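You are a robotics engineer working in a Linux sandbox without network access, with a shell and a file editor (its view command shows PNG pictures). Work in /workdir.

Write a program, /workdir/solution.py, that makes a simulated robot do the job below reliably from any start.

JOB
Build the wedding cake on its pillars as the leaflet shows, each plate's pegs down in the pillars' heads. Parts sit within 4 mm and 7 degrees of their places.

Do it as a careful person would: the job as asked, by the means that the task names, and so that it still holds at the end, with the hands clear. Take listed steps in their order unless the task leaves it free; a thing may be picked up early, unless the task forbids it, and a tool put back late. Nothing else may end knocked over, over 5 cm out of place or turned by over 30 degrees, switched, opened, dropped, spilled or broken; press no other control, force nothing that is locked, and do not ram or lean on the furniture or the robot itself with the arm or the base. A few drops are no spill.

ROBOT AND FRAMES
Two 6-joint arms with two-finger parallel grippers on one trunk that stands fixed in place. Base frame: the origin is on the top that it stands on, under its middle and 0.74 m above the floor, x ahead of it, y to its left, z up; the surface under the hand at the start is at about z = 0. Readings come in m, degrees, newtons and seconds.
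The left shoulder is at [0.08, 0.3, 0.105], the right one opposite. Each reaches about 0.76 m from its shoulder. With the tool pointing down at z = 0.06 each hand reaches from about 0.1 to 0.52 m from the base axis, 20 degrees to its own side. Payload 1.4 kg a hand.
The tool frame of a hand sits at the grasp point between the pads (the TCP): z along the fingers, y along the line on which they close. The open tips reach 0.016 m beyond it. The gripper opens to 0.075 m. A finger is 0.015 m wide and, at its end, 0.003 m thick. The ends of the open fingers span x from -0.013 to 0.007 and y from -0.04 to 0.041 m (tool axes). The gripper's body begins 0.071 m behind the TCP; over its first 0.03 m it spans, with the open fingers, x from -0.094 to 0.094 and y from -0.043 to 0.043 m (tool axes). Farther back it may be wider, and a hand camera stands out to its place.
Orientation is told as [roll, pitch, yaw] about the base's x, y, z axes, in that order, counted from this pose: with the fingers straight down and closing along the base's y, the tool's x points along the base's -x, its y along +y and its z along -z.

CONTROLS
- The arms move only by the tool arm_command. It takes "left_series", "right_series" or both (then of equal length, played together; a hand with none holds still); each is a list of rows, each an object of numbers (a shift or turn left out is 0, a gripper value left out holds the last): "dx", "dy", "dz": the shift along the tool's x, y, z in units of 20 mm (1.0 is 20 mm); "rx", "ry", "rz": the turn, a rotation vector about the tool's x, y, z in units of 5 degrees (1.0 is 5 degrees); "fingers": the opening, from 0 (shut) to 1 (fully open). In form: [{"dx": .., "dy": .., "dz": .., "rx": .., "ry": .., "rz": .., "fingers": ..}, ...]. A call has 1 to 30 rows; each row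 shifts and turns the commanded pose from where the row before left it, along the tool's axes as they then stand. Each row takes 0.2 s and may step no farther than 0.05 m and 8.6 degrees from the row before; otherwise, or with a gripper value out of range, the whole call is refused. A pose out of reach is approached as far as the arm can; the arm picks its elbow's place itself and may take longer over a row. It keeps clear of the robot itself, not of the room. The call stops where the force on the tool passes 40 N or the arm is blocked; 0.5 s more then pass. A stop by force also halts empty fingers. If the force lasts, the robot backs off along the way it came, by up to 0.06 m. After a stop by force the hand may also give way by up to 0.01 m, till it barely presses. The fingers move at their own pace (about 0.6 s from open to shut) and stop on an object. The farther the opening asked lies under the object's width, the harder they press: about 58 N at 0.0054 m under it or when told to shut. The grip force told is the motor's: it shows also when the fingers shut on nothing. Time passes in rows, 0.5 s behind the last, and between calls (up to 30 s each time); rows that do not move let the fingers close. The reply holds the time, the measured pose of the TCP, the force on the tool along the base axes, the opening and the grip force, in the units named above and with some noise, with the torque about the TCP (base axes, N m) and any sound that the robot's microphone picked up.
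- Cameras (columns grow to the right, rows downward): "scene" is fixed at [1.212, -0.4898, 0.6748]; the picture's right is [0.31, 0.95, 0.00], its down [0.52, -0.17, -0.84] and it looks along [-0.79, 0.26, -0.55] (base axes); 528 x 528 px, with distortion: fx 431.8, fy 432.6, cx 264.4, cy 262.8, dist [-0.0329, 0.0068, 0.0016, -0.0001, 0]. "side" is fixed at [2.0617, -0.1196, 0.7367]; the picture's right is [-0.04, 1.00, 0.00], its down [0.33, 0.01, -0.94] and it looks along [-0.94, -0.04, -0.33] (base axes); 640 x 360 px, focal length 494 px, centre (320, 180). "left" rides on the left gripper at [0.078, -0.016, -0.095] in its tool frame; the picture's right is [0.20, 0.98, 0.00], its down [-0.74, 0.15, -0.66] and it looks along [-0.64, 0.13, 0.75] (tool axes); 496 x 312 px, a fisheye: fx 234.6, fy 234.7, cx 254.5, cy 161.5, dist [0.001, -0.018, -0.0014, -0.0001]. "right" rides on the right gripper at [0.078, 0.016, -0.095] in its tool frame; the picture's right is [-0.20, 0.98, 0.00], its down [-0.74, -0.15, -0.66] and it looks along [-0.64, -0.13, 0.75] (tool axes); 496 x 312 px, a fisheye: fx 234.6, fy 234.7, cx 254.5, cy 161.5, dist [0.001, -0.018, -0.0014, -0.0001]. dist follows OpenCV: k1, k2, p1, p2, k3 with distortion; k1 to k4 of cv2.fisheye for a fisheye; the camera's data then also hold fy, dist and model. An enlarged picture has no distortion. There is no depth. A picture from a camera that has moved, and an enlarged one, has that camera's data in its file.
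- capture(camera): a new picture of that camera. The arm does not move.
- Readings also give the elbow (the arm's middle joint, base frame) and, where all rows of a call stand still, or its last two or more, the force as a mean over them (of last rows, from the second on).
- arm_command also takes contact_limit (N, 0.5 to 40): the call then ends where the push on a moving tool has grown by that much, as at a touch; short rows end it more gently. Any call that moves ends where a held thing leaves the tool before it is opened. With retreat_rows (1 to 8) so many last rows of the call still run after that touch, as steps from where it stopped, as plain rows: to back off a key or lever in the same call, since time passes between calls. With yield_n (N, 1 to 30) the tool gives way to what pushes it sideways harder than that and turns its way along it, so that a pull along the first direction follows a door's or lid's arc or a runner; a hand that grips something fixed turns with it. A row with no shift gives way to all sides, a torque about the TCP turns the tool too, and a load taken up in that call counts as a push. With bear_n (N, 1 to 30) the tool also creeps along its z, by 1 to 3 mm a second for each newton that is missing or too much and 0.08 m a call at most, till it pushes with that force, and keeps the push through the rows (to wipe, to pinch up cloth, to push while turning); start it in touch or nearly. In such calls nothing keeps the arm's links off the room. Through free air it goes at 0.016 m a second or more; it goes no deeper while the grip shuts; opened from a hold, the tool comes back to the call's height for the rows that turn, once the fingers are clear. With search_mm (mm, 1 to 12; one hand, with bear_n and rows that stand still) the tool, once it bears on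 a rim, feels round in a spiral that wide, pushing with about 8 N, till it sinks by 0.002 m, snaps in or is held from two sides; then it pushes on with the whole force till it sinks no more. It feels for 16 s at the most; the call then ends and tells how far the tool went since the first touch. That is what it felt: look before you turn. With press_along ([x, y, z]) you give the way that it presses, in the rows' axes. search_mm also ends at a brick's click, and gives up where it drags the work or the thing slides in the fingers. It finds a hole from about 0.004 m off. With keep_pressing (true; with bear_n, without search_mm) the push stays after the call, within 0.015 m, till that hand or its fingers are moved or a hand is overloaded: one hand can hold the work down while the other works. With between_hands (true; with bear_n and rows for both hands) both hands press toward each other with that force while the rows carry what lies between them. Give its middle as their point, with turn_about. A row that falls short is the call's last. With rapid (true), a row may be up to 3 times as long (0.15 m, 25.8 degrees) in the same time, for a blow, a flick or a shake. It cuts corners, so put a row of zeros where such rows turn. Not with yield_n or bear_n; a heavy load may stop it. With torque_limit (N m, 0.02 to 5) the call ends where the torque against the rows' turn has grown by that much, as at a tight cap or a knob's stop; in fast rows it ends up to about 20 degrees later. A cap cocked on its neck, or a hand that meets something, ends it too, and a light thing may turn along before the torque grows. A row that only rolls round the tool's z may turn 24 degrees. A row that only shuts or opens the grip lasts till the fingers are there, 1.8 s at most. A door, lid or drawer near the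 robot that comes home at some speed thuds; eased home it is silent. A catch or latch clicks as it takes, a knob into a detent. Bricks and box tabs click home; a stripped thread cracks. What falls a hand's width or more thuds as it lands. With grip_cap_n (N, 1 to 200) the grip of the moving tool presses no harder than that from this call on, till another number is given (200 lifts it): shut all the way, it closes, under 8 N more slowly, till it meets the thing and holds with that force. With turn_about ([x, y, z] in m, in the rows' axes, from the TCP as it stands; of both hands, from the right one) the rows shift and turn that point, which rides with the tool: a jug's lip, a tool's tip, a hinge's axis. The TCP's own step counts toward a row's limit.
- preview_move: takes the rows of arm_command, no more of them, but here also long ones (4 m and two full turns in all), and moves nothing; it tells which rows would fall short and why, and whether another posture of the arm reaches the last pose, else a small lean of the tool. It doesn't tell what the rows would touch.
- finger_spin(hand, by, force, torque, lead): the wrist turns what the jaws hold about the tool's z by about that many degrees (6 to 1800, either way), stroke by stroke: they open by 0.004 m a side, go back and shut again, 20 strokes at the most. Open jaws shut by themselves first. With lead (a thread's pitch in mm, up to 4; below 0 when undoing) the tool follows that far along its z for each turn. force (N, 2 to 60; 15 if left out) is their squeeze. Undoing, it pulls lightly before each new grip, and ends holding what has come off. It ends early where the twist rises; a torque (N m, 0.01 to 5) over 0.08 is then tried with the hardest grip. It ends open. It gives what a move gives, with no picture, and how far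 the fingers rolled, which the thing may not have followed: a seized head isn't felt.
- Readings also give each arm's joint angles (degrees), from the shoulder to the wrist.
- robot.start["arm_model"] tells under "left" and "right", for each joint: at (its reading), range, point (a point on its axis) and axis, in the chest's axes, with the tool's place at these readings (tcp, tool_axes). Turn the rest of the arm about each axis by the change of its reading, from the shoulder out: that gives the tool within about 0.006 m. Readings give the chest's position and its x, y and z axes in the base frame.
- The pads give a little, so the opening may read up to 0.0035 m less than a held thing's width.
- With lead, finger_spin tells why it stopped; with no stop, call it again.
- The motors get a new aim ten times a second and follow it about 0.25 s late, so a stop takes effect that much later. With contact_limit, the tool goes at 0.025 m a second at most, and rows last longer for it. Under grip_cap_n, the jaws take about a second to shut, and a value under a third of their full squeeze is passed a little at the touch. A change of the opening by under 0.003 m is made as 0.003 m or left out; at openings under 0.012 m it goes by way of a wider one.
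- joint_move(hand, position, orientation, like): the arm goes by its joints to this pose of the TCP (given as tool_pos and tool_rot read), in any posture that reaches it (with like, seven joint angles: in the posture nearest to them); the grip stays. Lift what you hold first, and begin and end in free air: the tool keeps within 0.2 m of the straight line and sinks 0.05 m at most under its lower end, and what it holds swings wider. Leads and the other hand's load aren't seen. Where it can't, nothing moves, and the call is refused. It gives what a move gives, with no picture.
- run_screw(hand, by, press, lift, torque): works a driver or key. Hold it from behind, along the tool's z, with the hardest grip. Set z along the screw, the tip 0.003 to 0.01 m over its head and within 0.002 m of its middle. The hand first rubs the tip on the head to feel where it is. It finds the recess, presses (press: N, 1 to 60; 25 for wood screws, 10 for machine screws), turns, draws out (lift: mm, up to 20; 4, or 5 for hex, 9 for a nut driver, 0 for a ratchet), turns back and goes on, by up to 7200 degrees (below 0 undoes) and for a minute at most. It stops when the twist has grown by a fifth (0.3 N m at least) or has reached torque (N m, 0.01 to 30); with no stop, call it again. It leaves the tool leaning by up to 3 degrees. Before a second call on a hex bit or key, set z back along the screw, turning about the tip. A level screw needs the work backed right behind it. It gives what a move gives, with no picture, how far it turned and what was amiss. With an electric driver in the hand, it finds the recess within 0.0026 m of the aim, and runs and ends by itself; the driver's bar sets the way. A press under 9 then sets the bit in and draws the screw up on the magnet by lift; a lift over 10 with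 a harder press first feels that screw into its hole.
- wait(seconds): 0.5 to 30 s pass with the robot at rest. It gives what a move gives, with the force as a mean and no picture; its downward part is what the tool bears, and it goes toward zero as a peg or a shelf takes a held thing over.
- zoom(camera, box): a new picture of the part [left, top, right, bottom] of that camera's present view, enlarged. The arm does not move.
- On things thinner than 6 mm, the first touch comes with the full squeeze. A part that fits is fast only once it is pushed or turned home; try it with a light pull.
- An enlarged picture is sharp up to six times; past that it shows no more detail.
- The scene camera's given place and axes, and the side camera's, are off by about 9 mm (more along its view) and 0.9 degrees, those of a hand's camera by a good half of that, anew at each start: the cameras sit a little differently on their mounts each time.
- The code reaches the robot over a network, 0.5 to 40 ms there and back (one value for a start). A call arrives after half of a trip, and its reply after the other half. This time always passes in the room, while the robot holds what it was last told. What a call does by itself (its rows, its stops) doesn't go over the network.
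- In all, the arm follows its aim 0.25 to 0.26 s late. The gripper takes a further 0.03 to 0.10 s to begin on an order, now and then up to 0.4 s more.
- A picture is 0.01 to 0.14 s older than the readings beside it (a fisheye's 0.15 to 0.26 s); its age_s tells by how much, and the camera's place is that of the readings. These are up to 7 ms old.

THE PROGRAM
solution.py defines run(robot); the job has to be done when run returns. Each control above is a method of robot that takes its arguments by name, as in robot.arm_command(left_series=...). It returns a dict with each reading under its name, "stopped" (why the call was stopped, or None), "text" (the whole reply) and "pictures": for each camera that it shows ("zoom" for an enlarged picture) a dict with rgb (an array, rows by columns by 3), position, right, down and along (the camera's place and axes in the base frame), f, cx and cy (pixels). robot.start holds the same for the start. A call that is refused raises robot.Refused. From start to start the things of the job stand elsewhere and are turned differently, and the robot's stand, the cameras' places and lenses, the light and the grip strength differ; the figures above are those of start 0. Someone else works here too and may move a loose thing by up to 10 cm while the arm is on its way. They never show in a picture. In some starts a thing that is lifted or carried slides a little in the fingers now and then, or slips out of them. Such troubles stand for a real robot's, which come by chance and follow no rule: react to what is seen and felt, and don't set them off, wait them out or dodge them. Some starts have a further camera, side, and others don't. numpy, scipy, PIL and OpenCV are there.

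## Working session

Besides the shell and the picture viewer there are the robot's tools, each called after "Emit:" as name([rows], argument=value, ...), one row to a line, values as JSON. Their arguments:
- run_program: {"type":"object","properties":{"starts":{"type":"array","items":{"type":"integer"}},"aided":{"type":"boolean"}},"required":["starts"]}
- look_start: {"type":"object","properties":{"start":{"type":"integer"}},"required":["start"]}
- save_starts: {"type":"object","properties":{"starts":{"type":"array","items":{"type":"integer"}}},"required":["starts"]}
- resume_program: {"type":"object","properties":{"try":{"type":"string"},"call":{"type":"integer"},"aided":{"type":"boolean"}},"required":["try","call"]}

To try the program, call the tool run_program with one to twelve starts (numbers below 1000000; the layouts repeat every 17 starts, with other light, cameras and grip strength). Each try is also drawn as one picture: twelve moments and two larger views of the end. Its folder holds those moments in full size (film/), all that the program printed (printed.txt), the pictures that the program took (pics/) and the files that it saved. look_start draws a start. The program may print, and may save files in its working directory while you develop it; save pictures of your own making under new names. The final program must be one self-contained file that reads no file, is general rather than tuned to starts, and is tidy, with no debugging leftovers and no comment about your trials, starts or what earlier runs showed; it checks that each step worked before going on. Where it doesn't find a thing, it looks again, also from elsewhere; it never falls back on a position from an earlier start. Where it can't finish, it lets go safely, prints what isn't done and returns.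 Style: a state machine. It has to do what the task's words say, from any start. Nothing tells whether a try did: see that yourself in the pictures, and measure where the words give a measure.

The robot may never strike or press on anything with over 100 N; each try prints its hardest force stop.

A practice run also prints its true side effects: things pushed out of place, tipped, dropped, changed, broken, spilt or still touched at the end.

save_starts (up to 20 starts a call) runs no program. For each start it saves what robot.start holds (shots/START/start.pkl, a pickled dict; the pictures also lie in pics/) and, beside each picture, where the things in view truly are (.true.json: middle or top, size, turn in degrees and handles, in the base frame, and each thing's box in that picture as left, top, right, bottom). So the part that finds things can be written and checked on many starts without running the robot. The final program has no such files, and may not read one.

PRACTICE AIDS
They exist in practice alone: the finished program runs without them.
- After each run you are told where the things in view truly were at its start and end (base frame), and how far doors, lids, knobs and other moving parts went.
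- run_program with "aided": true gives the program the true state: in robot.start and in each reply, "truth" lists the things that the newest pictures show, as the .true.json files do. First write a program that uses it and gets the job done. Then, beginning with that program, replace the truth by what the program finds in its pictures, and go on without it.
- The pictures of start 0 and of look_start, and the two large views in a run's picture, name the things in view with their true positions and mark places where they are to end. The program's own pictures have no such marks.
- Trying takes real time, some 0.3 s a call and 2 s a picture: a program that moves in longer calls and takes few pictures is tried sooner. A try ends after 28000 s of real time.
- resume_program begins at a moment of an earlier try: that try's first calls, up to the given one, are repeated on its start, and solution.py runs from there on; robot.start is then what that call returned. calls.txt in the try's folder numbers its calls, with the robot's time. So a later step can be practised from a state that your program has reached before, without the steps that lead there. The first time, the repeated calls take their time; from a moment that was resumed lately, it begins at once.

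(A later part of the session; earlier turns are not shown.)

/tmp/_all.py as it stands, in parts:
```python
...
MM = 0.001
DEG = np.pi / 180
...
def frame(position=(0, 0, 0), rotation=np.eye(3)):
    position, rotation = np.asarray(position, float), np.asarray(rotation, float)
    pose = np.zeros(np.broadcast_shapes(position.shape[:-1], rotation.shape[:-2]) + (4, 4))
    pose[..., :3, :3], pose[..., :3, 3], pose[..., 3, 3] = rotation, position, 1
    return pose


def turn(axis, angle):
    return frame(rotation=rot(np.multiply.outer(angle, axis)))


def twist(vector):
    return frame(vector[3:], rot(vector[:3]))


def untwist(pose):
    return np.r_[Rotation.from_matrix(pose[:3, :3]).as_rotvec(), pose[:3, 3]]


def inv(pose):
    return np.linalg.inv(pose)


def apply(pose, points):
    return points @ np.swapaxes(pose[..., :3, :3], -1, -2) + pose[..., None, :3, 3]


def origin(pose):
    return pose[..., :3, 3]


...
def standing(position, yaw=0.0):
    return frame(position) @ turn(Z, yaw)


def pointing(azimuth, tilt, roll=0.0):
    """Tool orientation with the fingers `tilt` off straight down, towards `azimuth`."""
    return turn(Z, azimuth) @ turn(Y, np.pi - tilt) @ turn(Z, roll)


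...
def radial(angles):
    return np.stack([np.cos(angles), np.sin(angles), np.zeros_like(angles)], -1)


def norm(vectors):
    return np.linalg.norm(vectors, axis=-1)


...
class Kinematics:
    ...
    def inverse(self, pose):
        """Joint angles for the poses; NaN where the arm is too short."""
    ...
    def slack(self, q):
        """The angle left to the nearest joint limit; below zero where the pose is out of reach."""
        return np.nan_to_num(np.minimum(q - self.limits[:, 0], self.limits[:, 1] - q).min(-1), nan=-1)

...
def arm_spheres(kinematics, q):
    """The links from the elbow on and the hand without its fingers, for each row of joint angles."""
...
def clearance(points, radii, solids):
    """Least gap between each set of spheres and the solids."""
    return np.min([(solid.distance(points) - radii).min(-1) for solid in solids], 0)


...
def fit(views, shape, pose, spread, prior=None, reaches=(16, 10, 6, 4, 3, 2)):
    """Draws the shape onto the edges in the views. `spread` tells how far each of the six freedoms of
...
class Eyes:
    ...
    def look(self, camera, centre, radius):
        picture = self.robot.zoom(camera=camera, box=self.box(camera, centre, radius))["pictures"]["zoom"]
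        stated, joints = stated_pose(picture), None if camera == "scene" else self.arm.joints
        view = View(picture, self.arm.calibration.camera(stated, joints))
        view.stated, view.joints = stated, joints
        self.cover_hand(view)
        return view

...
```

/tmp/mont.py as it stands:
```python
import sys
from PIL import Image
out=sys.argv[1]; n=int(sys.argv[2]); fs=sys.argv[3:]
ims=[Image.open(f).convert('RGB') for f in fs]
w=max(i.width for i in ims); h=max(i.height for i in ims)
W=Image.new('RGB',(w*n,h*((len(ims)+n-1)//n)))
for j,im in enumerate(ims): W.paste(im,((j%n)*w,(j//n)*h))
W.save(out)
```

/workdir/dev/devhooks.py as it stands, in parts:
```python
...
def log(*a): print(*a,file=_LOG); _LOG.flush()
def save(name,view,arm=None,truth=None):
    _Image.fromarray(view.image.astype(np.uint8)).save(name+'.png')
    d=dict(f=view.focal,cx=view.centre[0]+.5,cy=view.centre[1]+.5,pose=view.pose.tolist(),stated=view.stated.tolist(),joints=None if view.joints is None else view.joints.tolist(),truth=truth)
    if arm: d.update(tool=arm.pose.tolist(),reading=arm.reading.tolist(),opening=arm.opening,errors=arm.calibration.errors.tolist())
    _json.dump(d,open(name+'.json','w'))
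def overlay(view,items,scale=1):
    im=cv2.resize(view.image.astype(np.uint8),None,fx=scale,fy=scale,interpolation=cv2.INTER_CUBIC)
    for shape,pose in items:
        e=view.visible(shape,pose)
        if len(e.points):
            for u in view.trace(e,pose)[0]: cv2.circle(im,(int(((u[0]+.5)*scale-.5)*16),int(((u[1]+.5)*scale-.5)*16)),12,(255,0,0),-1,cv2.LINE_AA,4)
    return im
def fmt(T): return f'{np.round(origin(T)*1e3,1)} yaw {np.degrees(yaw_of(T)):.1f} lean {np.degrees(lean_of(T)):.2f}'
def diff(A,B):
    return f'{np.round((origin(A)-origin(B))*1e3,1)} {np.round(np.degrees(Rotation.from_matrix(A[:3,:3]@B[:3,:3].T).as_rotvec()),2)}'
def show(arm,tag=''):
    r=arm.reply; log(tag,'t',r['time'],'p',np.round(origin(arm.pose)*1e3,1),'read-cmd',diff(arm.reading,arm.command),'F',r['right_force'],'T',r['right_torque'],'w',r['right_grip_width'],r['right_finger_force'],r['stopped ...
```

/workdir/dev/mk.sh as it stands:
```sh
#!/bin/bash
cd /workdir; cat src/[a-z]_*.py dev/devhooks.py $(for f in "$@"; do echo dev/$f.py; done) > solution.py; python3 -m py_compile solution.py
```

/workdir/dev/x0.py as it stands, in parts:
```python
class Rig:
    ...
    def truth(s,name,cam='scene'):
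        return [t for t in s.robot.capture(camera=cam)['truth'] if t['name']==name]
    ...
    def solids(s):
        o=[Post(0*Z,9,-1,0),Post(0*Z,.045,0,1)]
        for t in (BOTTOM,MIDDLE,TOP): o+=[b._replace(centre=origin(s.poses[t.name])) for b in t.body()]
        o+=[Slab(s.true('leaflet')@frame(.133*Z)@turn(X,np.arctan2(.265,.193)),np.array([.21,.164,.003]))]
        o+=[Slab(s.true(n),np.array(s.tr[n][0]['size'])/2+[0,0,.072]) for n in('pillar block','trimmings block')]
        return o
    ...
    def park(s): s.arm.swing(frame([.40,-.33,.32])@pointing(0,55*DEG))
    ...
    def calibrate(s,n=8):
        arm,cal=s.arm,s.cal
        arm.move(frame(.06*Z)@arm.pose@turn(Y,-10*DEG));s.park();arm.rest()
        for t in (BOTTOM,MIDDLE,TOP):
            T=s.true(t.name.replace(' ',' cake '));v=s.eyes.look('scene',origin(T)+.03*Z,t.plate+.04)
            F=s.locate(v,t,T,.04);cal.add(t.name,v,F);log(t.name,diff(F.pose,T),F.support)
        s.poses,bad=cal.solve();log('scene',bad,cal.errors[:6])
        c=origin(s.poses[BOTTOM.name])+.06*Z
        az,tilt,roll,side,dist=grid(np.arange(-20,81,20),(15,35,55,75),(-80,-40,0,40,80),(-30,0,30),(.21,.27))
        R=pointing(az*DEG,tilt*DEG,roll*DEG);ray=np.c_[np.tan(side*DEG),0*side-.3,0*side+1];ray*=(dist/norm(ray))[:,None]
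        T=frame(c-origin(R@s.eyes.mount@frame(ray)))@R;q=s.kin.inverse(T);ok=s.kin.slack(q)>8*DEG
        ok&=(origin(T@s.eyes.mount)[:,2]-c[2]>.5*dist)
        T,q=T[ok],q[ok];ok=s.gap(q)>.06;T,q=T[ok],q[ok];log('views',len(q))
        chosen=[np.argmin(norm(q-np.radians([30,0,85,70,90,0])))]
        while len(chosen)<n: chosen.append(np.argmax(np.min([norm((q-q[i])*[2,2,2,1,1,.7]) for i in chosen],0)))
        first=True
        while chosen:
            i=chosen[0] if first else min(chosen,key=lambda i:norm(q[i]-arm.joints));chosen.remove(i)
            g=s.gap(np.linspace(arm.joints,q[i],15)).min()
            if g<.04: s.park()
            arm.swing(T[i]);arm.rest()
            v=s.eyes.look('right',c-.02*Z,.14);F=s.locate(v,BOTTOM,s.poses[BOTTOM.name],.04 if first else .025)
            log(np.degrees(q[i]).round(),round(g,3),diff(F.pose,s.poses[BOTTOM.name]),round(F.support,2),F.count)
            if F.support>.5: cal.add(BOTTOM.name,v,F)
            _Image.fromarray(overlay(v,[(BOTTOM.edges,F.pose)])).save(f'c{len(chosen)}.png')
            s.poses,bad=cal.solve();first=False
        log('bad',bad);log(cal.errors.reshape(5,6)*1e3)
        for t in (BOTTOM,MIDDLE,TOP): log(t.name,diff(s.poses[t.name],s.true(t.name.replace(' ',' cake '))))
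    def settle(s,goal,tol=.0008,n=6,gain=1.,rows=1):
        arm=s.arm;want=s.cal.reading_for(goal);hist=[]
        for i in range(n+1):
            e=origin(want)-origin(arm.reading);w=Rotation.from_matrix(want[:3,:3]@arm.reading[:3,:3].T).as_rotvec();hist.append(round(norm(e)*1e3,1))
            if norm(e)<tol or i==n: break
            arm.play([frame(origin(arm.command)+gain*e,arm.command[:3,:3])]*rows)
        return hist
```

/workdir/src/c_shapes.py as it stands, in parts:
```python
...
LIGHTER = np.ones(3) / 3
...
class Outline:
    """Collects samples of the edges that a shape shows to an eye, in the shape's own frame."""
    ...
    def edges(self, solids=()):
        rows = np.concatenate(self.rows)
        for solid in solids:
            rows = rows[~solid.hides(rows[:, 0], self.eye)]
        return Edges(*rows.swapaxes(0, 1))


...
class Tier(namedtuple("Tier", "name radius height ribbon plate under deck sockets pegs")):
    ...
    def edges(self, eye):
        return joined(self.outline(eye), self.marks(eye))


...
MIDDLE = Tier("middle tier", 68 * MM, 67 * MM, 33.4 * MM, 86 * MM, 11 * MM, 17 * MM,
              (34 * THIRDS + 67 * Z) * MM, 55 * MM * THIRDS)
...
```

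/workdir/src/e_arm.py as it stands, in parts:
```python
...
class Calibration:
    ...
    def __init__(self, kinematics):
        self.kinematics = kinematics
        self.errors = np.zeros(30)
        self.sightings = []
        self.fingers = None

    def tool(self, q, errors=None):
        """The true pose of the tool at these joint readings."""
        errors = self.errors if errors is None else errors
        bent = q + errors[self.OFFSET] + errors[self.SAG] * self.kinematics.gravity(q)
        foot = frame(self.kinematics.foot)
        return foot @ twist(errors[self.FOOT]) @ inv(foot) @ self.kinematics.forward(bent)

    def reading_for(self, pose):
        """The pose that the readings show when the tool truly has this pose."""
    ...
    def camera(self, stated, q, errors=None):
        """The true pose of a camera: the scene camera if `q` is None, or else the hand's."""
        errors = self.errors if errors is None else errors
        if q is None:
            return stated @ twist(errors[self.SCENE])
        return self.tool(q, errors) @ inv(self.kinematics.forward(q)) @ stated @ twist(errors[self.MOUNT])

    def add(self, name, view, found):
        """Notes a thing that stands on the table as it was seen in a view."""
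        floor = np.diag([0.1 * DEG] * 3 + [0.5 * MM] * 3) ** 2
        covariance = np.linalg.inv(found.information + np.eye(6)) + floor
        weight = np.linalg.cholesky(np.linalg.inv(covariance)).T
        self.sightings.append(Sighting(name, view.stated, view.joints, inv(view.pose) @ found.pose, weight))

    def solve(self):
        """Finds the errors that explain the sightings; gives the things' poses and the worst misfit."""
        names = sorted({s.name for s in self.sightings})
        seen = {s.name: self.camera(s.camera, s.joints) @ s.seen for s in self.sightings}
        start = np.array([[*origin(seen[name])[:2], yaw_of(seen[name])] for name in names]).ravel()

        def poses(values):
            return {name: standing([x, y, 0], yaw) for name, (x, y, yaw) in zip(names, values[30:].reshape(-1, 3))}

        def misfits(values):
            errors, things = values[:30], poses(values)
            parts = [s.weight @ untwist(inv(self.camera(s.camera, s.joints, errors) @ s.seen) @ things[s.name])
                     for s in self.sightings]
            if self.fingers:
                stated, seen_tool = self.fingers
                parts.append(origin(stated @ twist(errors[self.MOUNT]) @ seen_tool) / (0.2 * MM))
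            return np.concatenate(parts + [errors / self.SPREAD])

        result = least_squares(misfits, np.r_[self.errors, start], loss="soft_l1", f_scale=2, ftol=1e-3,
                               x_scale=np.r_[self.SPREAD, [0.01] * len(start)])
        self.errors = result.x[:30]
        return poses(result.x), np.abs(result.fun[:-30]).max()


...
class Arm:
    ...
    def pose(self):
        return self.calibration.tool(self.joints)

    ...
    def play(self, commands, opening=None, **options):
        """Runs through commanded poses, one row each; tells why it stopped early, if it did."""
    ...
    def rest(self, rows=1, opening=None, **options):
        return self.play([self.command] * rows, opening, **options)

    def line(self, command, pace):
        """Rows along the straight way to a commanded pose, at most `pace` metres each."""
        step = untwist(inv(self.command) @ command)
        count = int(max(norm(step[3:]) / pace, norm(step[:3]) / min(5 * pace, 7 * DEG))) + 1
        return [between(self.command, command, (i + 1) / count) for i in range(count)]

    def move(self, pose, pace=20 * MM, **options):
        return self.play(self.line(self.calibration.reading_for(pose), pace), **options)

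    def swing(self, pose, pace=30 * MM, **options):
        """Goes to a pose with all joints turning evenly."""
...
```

View /tmp/m1.png

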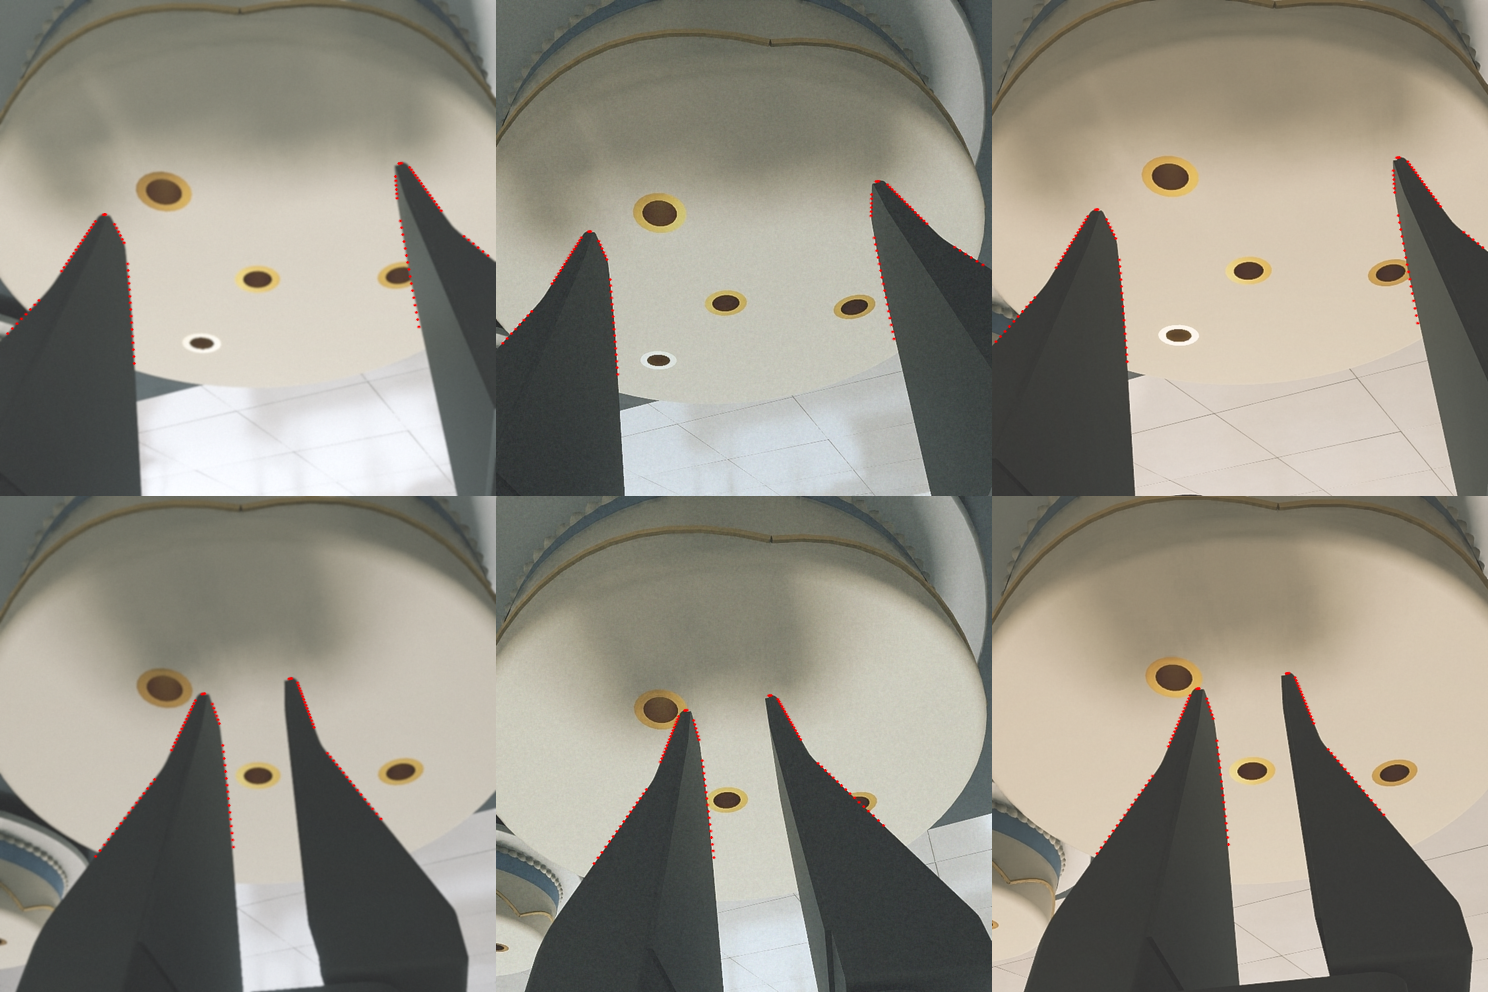

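```bash
cd /workdir; python3 - <<'EOF'
s=open('src/c_shapes.py').read()
s+='''
def finger_edges(opening):
    """The outline of the fingers' ends as the hand's camera sees it, in the tool's frame."""
    def shape(eye):
        sketch = Outline(eye)
        for side in (-1, 1):
            def stroke(start, end, normal, count):
                ends = (np.array([start, end]) * MM + opening / 2 * Y) * [1, side, 1]
                sketch.line(*ends, normal * [1, side, 1], count, LIGHTER)
            stroke((7, 3.2, 14), (7, 6.7, -6), Y, 16)
            stroke((7, 8.7, -14), (7, 17.5, -35), Y, 16)
            stroke((6.9, 1, 16), (6.9, 2, 16), Z, 3)
            if opening / 2 - side * eye[1] > 8 * MM:
                stroke((4, 0.15, 16), (-4, 0.15, 16), -Y, 6)
                stroke((-7.4, 0.15, 13), (-25.5, 0.15, -10), -Y, 16)
        return sketch.edges()
    return shape

'''
open('src/c_shapes.py','w').write(s)
s=open('src/e_arm.py').read()
s=s.replace('''        self.fingers = None
''','')
s=s.replace('''        """Notes a thing that stands on the table as it was seen in a view."""
        floor = np.diag([0.1 * DEG] * 3 + [0.5 * MM] * 3) ** 2
''','''        """Notes how a thing on the table, or the hand's own fingers (name None), appeared in a view."""
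        floor = np.diag([0.1 * DEG] * 3 + [0.5 * MM if name else 0.1 * MM] * 3) ** 2
''')
s=s.replace('''        names = sorted({s.name for s in self.sightings})
''','''        names = sorted({s.name for s in self.sightings if s.name})
''')
a=s.index('            parts = [s.weight');b=s.index('            return np.concatenate(parts')
s=s[:a]+'''            parts = [s.weight @ untwist(inv(self.camera(s.camera, s.joints, errors) @ s.seen)
                                        @ (things[s.name] if s.name else self.tool(s.joints, errors)))
                     for s in self.sightings]
'''+s[b:]
s=s.rstrip()+'''

    def settle(self, pose, tolerance=0.6 * MM, tries=4, **options):
        """Trims the command until the joints' friction leaves the tool at the pose."""
        wanted = self.calibration.reading_for(pose)
        for _ in range(tries):
            miss = untwist(inv(self.reading) @ wanted)
            if norm(miss[3:]) < tolerance and norm(miss[:3]) < 1.0 * DEG:
                break
            stopped = self.play(self.line(self.command @ twist(miss * np.repeat([0.6, 0.9], 3)), 10 * MM), **options)
            if stopped:
                return stopped
        return None

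    def shift(self, pose, pace=10 * MM, **options):
        """Moves from where the tool is to a pose nearby, keeping the command's trim."""
        return self.play(self.line(self.command @ inv(self.pose) @ pose, pace), **options)

'''
open('src/e_arm.py','w').write(s)
s=open('dev/x0.py').read()
s=s.replace('''        log('bad',bad);''','''        R=pointing(30*DEG,10*DEG);T=frame(c+.012*Z-origin(R@s.eyes.mount@frame([0,.01,.22])))@R
        s.park();arm.swing(T);arm.rest()
        v=s.eyes.look('right',origin(arm.pose),.055);v.covered[:]=0
        F=fit([v],finger_edges(arm.opening),arm.pose,[.01]*3+[.004]*3,reaches=(24,16,10,6,3,2));log('fingers',diff(F.pose,arm.pose),F.support)
        cal.add(None,v,F);s.poses,bad=cal.solve();s.park()
        log('bad',bad);''')
s=s.replace('''    def settle(s,''','''    def dump(s): _pickle.dump((s.cal.errors,s.poses),open('cal.pkl','wb'))
    def settle(s,''')
open('dev/x0.py','w').write(s)
EOF
cat > dev/e6.py <<'EOF'

def rimpose(tier,e,roll,b=0,w=.016,gap=.001):
    R=pointing(0,np.pi/2-e,roll);up=np.sign(R[2,1])
    tips=apply(R,np.array([[-.006,up*w/2,.016],[.007,up*w/2,.016]]));c=tips[np.argmax(tips@radial(b))] if abs(b)>.05 else tips.mean(0)
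    p=-(tier.radius+gap)*radial(b)-c;p[2]=.0015-apply(R,np.array([[0,-up*(w/2+.003),.016]]))[0,2]
    return frame(p)@R
def tiertest(s,tier,name,e,rolls=(90,-90),bs=(0,)):
    arm=s.arm;best=(-1,)
    for roll in rolls:
      for b in bs:
        G=rimpose(tier,e,roll*DEG,b*DEG);a=np.arange(-90,91,3)*DEG
        T=standing(origin(s.poses[tier.name]),a)@G;q=s.kin.inverse(T);ok=s.kin.slack(q)>4*DEG
        if not ok.any(): continue
        P,r=arm_spheres(s.kin,q[ok]);cl=clearance(P,r,s.solids()[1:]);i=cl.argmax()
        if cl[i]>best[0]: best=(cl[i],a[ok][i],G,roll,b)
    _,a,G,roll,b=best;log('plan',best[0],np.degrees(a),roll,b)
    h=radial(a);T=standing(origin(s.poses[tier.name]),a)@G
    def snap(tag,pose):
        show(arm,tag);v=s.eyes.look('scene',origin(pose)+.03*Z,.14);save('s_'+tag,v,arm)
        t=s.truth(name)[0];log('   truth',t['centre'],t['yaw'],t['tilt'],t['foot_top_z'])
        F=fit([v],tier.edges,pose,[.1]*3+[.02]*3,reaches=(30,20,12,8,4,2));log('   scene',fmt(F.pose),round(F.support,2),'in tool',np.round(origin(inv(arm.pose)@F.pose@frame(.014*Z))*1e3,1),np.round(np.degrees(np.arcsin((inv(arm.pose)@F.pose)[[0,2],2])),1))
        save('h_'+tag,s.eyes.look('right',origin(arm.pose)+.01*h,.06),arm);return F.pose
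    arm.swing(frame(.13*Z-.02*h)@T,opening=.016);arm.move(frame(.02*Z-.022*h)@T);arm.rest()
    P=s.poses[tier.name];v=s.eyes.look('right',origin(P)+.03*Z,tier.plate+.02)
    F=fit([v],tier.edges,P,[.005]*3+[.005]*3);log('hand',diff(F.pose,P),F.support,F.count);_Image.fromarray(overlay(v,[(tier.edges,F.pose)])).save('pre.png')
    T=frame(origin(F.pose)-origin(P))@T
    arm.move(frame(-.02*h+.001*Z)@T,.01);arm.settle(frame(-.02*h+.001*Z)@T);show(arm,'low')
    arm.shift(frame(-.008*h)@T,.005);arm.settle(frame(-.008*h)@T);arm.shift(T,.004);arm.settle(T,tries=2);P=snap('in',P)
    arm.rest(3,opening=0);P=snap('shut',P)
    tip=frame(.010*Z);axis=np.cross(Z,h)
    for k,(dz,de) in enumerate(((.015,.3),(.03,.5),(.06,.8),(.11,1))):
        T2=frame(origin(T@tip)+dz*Z)@turn(axis,-e*de)@frame(rotation=T[:3,:3])@inv(tip)
        before=arm.pose;arm.move(T2,.008);arm.rest()
        P=snap(f'up{k}',arm.pose@inv(before)@P if k>1 else frame(origin(arm.pose)-origin(before))@P)
    for k in range(2):
        arm.reply=s.robot.wait(seconds=15);P=snap(f'wait{k}',P)
    before=arm.pose;arm.move(frame(.06*Z-.05*h)@T2);arm.rest();P=snap('moved',arm.pose@inv(before)@P)
    arm.move(T2);arm.move(frame(origin(T@tip)+.03*Z)@turn(axis,-e*.5)@frame(rotation=T[:3,:3])@inv(tip),.01);arm.move(frame(.004*Z)@T,.006);arm.rest(3,opening=.016);arm.move(frame(-.025*h+.003*Z)@T,.01);arm.move(frame(-.025*h+.15*Z)@T)
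def run(robot):
    s=Rig(robot);s.calibrate();s.dump()
    tiertest(s,MIDDLE,'middle cake tier',25*DEG)
    s.park()
EOF
dev/mk.sh x0 e6
```

```text
(no output)
```

Emit:
run_program(starts=[12], aided=true)

```text
start 12: the program ran to its end; ended at 135 s after 95 calls; force stops 0; side effects: none; picture: runs/009_start12/film.png
truly, at the start (base frame, m): bottom cake tier middle [0.343, -0.127, 0.036], turned 140.0 degrees; middle cake tier middle [0.583, -0.271, 0.034], turned 132.0 degrees; top cake tier middle [0.378, -0.421, 0.031], turned 131.0 degrees; tall cake pillar middle [0.266, 0.052, 0.048], turned -36.0 degrees; tall cake pillar middle [0.218, 0.088, 0.048], turned -36.0 degrees; tall cake pillar middle [0.169, 0.123, 0.048], turned -36.0 degrees; short cake pillar middle [0.301, 0.101, 0.04], turned -36.0 degrees; short cake pillar middle [0.253, 0.136, 0.04], turned -36.0 degrees; short cake pillar middle [0.205, 0.172, 0.04], turned -36.0 degrees; rose posy middle [0.158, -0.026, 0.04], turned -59.0 degrees; heart topper middle [0.112, 0.052, 0.048], turned 121.0 degrees; pillar block middle [0.235, 0.112, 0.016], turned 144.0 degrees; leaflet middle [0.286, -0.641, 0.133], turned 136.0 degrees; trimmings block middle [0.135, 0.013, 0.016], turned 121.0 degrees
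truly, at the end (base frame, m): bottom cake tier middle [0.259, -0.167, 0.036], turned 139.0 degrees; middle cake tier middle [0.58, -0.269, 0.034], turned 134.0 degrees; top cake tier middle [0.378, -0.421, 0.031], turned 131.0 degrees; tall cake pillar middle [0.266, 0.052, 0.048], turned -36.0 degrees; tall cake pillar middle [0.218, 0.088, 0.048], turned -36.0 degrees; tall cake pillar middle [0.169, 0.123, 0.048], turned -36.0 degrees; short cake pillar middle [0.301, 0.101, 0.04], turned -36.0 degrees; short cake pillar middle [0.253, 0.136, 0.04], turned -36.0 degrees; short cake pillar middle [0.205, 0.172, 0.04], turned -36.0 degrees; rose posy middle [0.158, -0.026, 0.04], turned -59.0 degrees; heart topper middle [0.112, 0.052, 0.048], turned 121.0 degrees; pillar block middle [0.235, 0.112, 0.016], turned 144.0 degrees; trimmings block middle [0.135, 0.013, 0.016], turned 121.0 degrees; leaflet middle [0.286, -0.641, 0.133], turned 136.0 degrees
```

```bash
cd /workdir/runs/009_start12; tail -n +13 log.txt; python3 /tmp/mont.py /tmp/m1.png 3 pre.png h_in.png h_shut.png s_in.png s_shut.png s_up1.png s_up3.png h_up3.png s_moved.png
```

```text
[ 45.  20.  65.  79. 121. 100.] 0.073 [ 1.2 -1.1  1.4] [ 0.16 -0.07 -0.05] 0.77 454
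fingers [ 0.3 -0.9 -0.6] [-0.06 -0.17  0.51] 0.9072164948453608
bad 2.1625483960721916
[[ -4.969  -10.6052   3.7004  -5.4323 -15.0351  20.9256]
 [  0.6098 -13.8489  -2.7558   7.7182   1.0545  -4.0156]
 [ -2.1316 -10.4909  -0.       0.      -0.      -1.9489]
 [-11.3953   5.205    5.1645  49.7008 -36.8881 -16.6915]
 [  0.       0.1963  -0.1367   2.2325   9.6554   0.    ]]
bottom tier [-14.7   1.    0. ] [ 0.    0.   -0.26]
middle tier [-12.9   0.6   0. ] [0.  0.  0.6]
top tier [-12.4   0.4   0. ] [0.   0.   0.77]
plan 0.013959047342693917 51.0 90 0
hand [-1.5 -1.6 -0.1] [-0.09 -0.02  0.  ] 0.7872340425531915 329
low t 68.3 p [ 501.5 -355.    19.1] read-cmd [0.2 3.1 1.1] [-0.14 -0.25  0.23] F [2.4, -1.3, -0.8] T [-0.03, -0.02, 0.03] w 0.0156 0.0 
in t 72.7 p [ 514.5 -339.4   17.7] read-cmd [0.6 3.1 2.3] [ 0.56 -0.32  0.5 ] F [3.1, -2.9, -2.0] T [0.02, 0.02, 0.02] w 0.0156 0.1 
   truth [0.583, -0.271, 0.034] 133.0 0 [0.0, 0.067]
   scene [ 570.2 -270.3    0. ] yaw 132.6 lean 0.09 0.97 in tool [ 0.3 34.  82.1] [  0.2 -24.9]
shut t 74.7 p [ 515.4 -337.3   27.8] read-cmd [ 1.3  5.5 12.4] [ 2.8  -1.52  1.09] F [3.6, -3.0, 3.3] T [0.49, -0.18, -0.14] w 0.0073 57.0 
   truth [0.584, -0.268, 0.036] 133.0 5 [-0.005, 0.077]
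   scene [ 569.3 -269.     2.5] yaw 132.7 lean 5.33 0.95 in tool [ 0.1 23.1 86. ] [ -0.2 -17.1]
up0 t 77.3 p [ 513.7 -335.6   40.6] read-cmd [-0.5  4.9  8.6] [ 1.76 -0.09  1.  ] F [4.2, -0.8, 0.3] T [0.45, -0.12, -0.21] w 0.0051 57.0 
   truth [0.583, -0.263, 0.039] 133.0 12 [-0.013, 0.091]
   scene [ 565.6 -267.4    6.3] yaw 133.3 lean 12.18 0.93 in tool [ 0.4  4.7 90.9] [-0.3 -3.9]
up1 t 79.9 p [ 513.7 -338.3   43.7] read-cmd [-0.2  2.1 -2.4] [-0.3   0.76 -0.02] F [-0.7, -0.4, -2.1] T [-0.04, 0.05, 0.04] w 0.0046 57.2 
   truth [0.585, -0.265, 0.04] 132.0 13 [-0.014, 0.094]
   scene [ 567.2 -270.1    7.4] yaw 132.5 lean 12.97 0.93 in tool [ 1.  -1.5 92.6] [-0.2 -0.3]
up2 t 82.7 p [ 517.1 -339.7   71.9] read-cmd [ 3.4  0.8 -2.7] [-0.35  0.79 -1.23] F [1.2, 0.6, -0.5] T [-0.24, 0.19, -0.05] w 0.0046 57.1 
   truth [0.591, -0.269, 0.079] 131.0 7 [0.034, 0.123]
   scene [ 575.3 -270.9   45.5] yaw 130.9 lean 6.83 0.97 in tool [-0.3 -3.1 92.5] [-0.2  0.9]
up3 t 86.0 p [ 514.9 -338.5  122. ] read-cmd [ 1.1  2.1 -1.9] [ 0.34  0.63 -0.02] F [-1.1, 1.2, -3.0] T [-0.22, 0.17, -0.03] w 0.0046 56.7 
   truth [0.586, -0.268, 0.138] 132.0 2 [0.102, 0.175]
   scene [ 572.7 -267.2  104.9] yaw 132.0 lean 1.49 0.97 in tool [-0.3 -2.8 92.1] [-0.3  1. ]
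wait0 t 102.1 p [ 514.9 -338.5  122. ] read-cmd [ 1.1  2.1 -1.9] [ 0.34  0.63 -0.02] F [-1.0, 0.2, -3.1] T [-0.22, 0.18, -0.05] w 0.0046 56.8 
   truth [0.586, -0.268, 0.138] 132.0 2 [0.101, 0.175]
   scene [ 572.8 -267.7  104.5] yaw 132.1 lean 1.71 0.97 in tool [-0.7 -3.3 91.8] [-0.3  1.3]
wait1 t 118.2 p [ 514.9 -338.5  121.9] read-cmd [ 1.1  2.1 -2. ] [ 0.34  0.63 -0.02] F [-0.4, 0.5, -2.5] T [-0.22, 0.22, -0.05] w 0.0046 57.4 
   truth [0.586, -0.268, 0.137] 132.0 2 [0.1, 0.175]
   scene [ 572.8 -267.8  104.2] yaw 132.2 lean 1.81 0.97 in tool [-0.8 -3.5 91.8] [-0.3  1.4]
moved t 120.9 p [ 482.5 -378.   181. ] read-cmd [ 0.2  1.5 -2.9] [ 0.05  0.16 -0.03] F [-0.1, -0.6, -6.4] T [-0.25, 0.22, -0.03] w 0.0046 56.5 
   truth [0.554, -0.308, 0.196] 132.0 2 [0.16, 0.233]
   scene [ 540.6 -308.   163.2] yaw 132.2 lean 1.48 0.97 in tool [-1.1 -3.7 91.3] [-0.3  1.3]
```

View /tmp/m1.png

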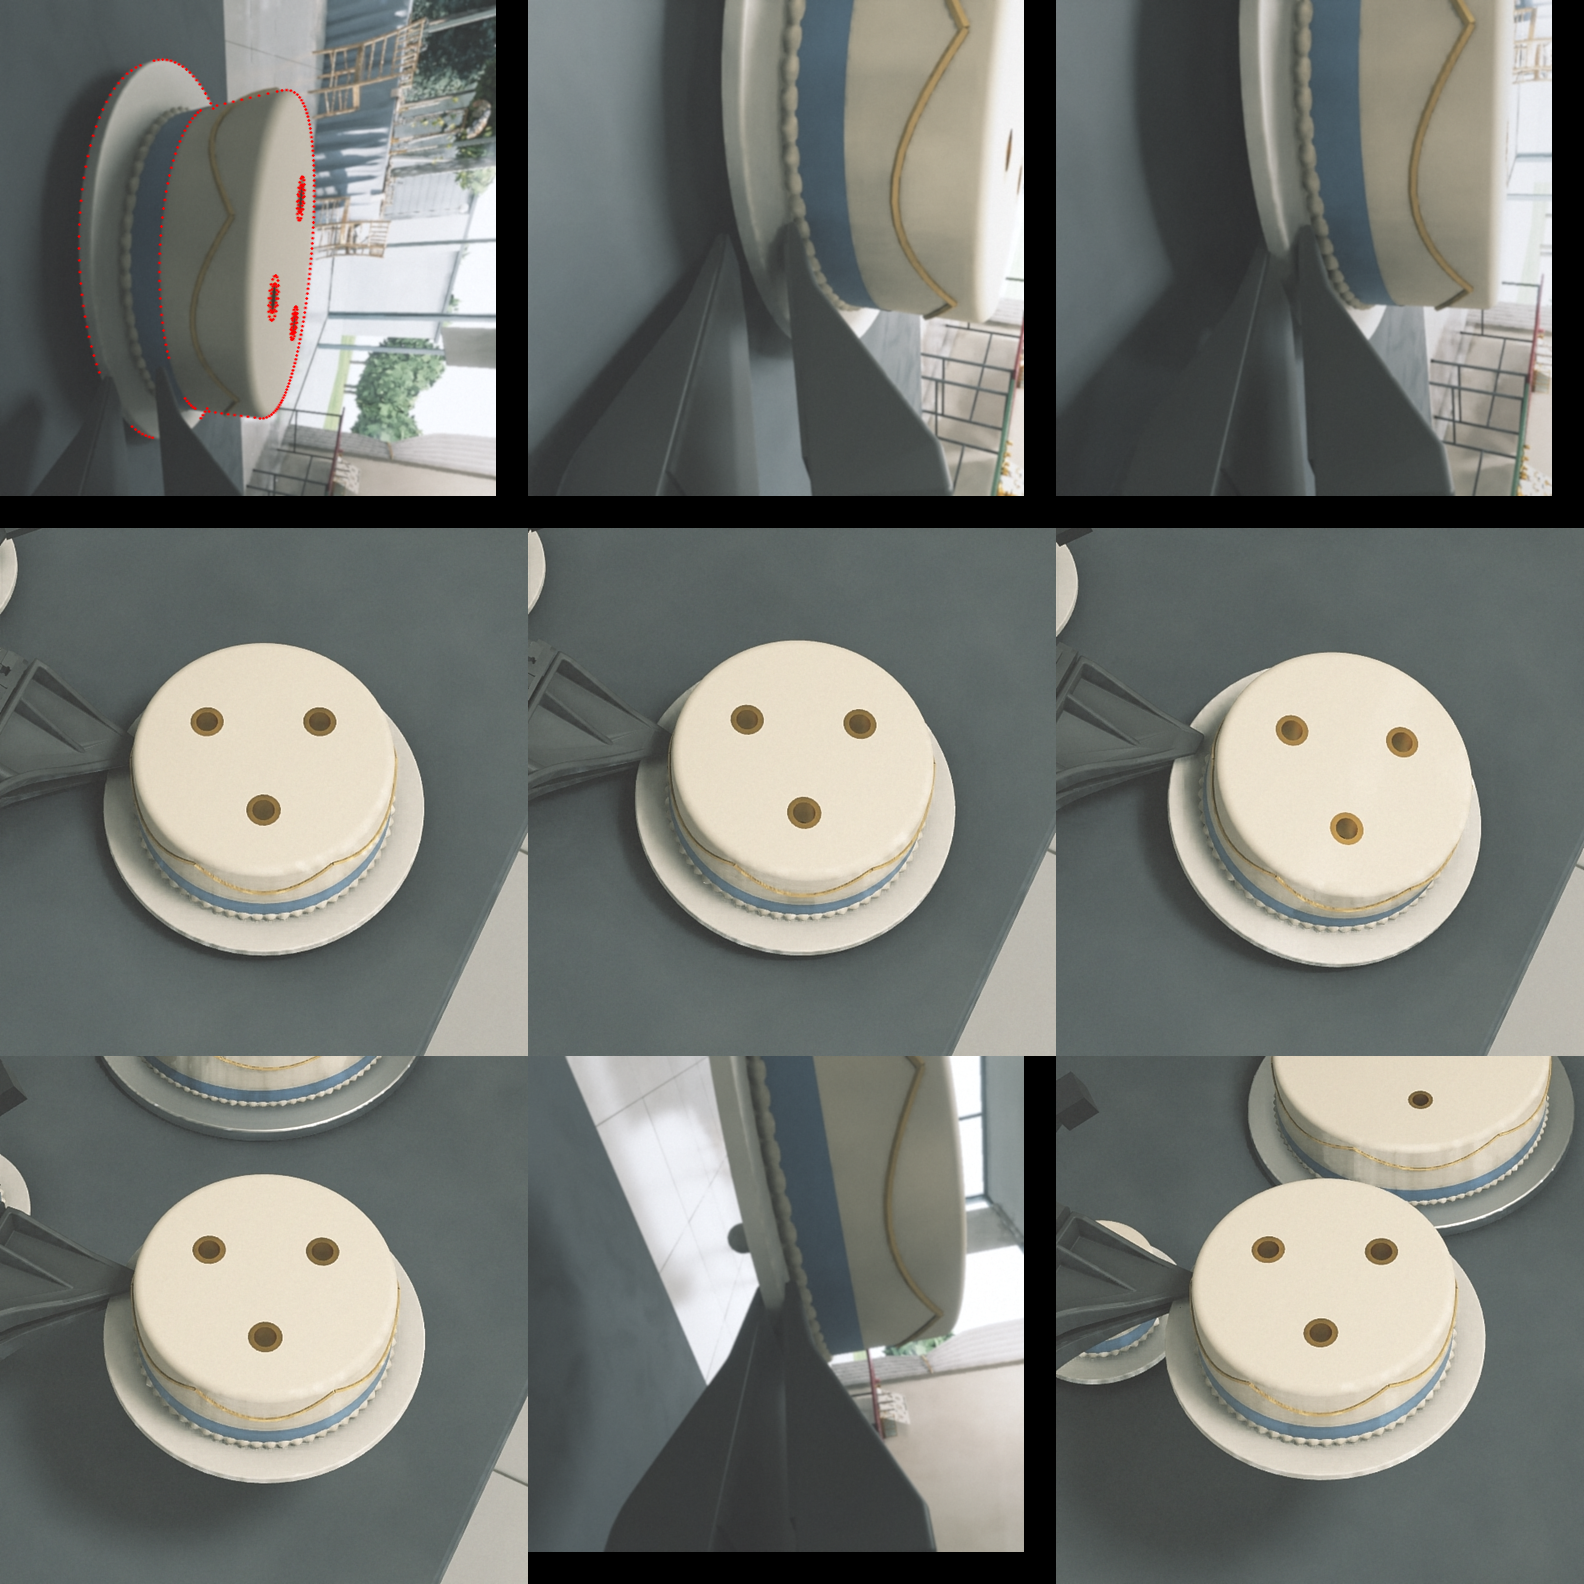

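View /workdir/runs/009_start12/film.png

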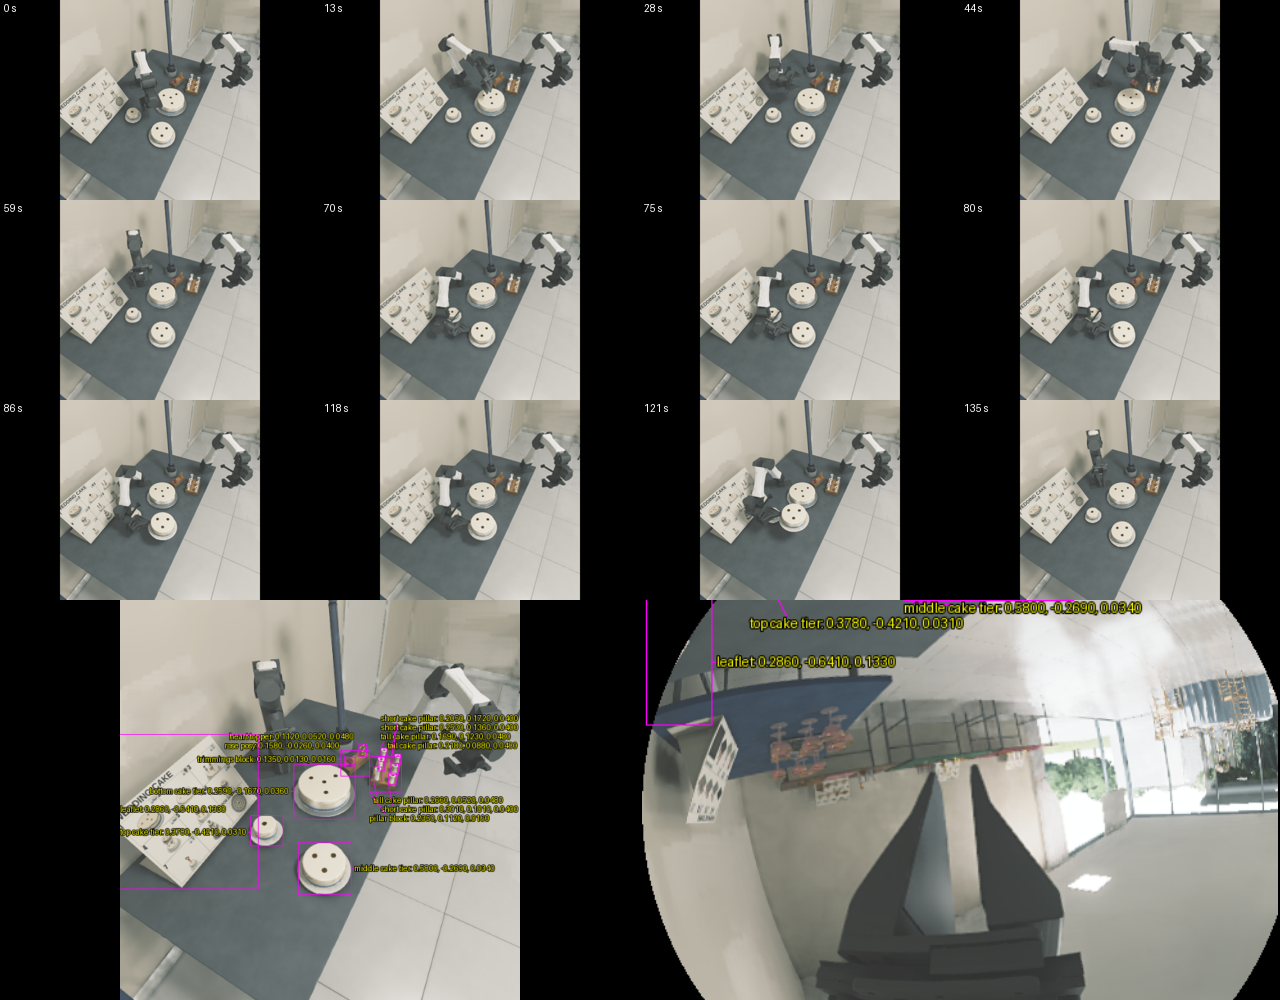

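```bash
cd /workdir/runs/009_start12; tail -16 calls.txt | cut -c1-260; ls film; cat printed.txt | tail
```

```text
80 118.2 s wait
81 118.3 s zoom
82 118.5 s capture
83 118.7 s zoom
84 120.2 s arm_command
85 120.9 s arm_command
86 121.0 s zoom
87 121.2 s capture
88 121.3 s zoom
89 122.9 s arm_command
90 125.2 s arm_command
91 127.4 s arm_command
92 128.8 s arm_command
93 129.9 s arm_command
94 132.1 s arm_command
95 135.0 s arm_command
00_0s.png
01_13s.png
02_28s.png
03_44s.png
04_59s.png
05_70s.png
06_75s.png
07_80s.png
08_86s.png
09_118s.png
10_121s.png
11_135s.png
```

```bash
cd /workdir/runs/009_start12; sed -n 28,48p calls.txt | tr '\n' ';'; ls pics | grep png | tr '\n' ' '; python3 /tmp/mont.py /tmp/m1.png 3 $(ls pics/*zoom*.png | sed -n 11,12p) film/04_59s.png
```

```text
28 43.1 s arm_command;29 43.9 s arm_command;30 43.9 s zoom;31 49.7 s arm_command;32 52.7 s arm_command;33 53.5 s arm_command;34 53.5 s zoom;35 59.4 s arm_command;36 62.4 s arm_command;37 64.2 s arm_command;38 64.9 s arm_command;39 64.9 s zoom;40 66.1 s arm_command;41 66.8 s arm_command;42 67.6 s arm_command;43 68.3 s arm_command;44 69.5 s arm_command;45 70.2 s arm_command;46 71.2 s arm_command;47 72.0 s arm_command;48 72.7 s arm_command;000_left.png 000_right.png 000_scene.png 000_side.png 004_zoom.png 005_zoom.png 006_zoom.png 010_zoom.png 014_zoom.png 017_zoom.png 021_zoom.png 025_zoom.png 029_zoom.png 033_zoom.png 037_zoom.png 042_zoom.png 049_zoom.png 060_zoom.png 061_scene.png 062_zoom.png 064_zoom.png 065_scene.png 066_zoom.png 069_zoom.png 070_scene.png 071_zoom.png 074_zoom.png 075_scene.png 076_zoom.png 079_zoom.png 080_scene.png 081_zoom.png 084_zoom.png 085_scene.png 086_zoom.png 089_zoom.png 090_scene.png 091_zoom.png 094_zoom.png 095_scene.png 096_zoom.png 099_zoom.png 100_scene.png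 101_zoom.png 
```

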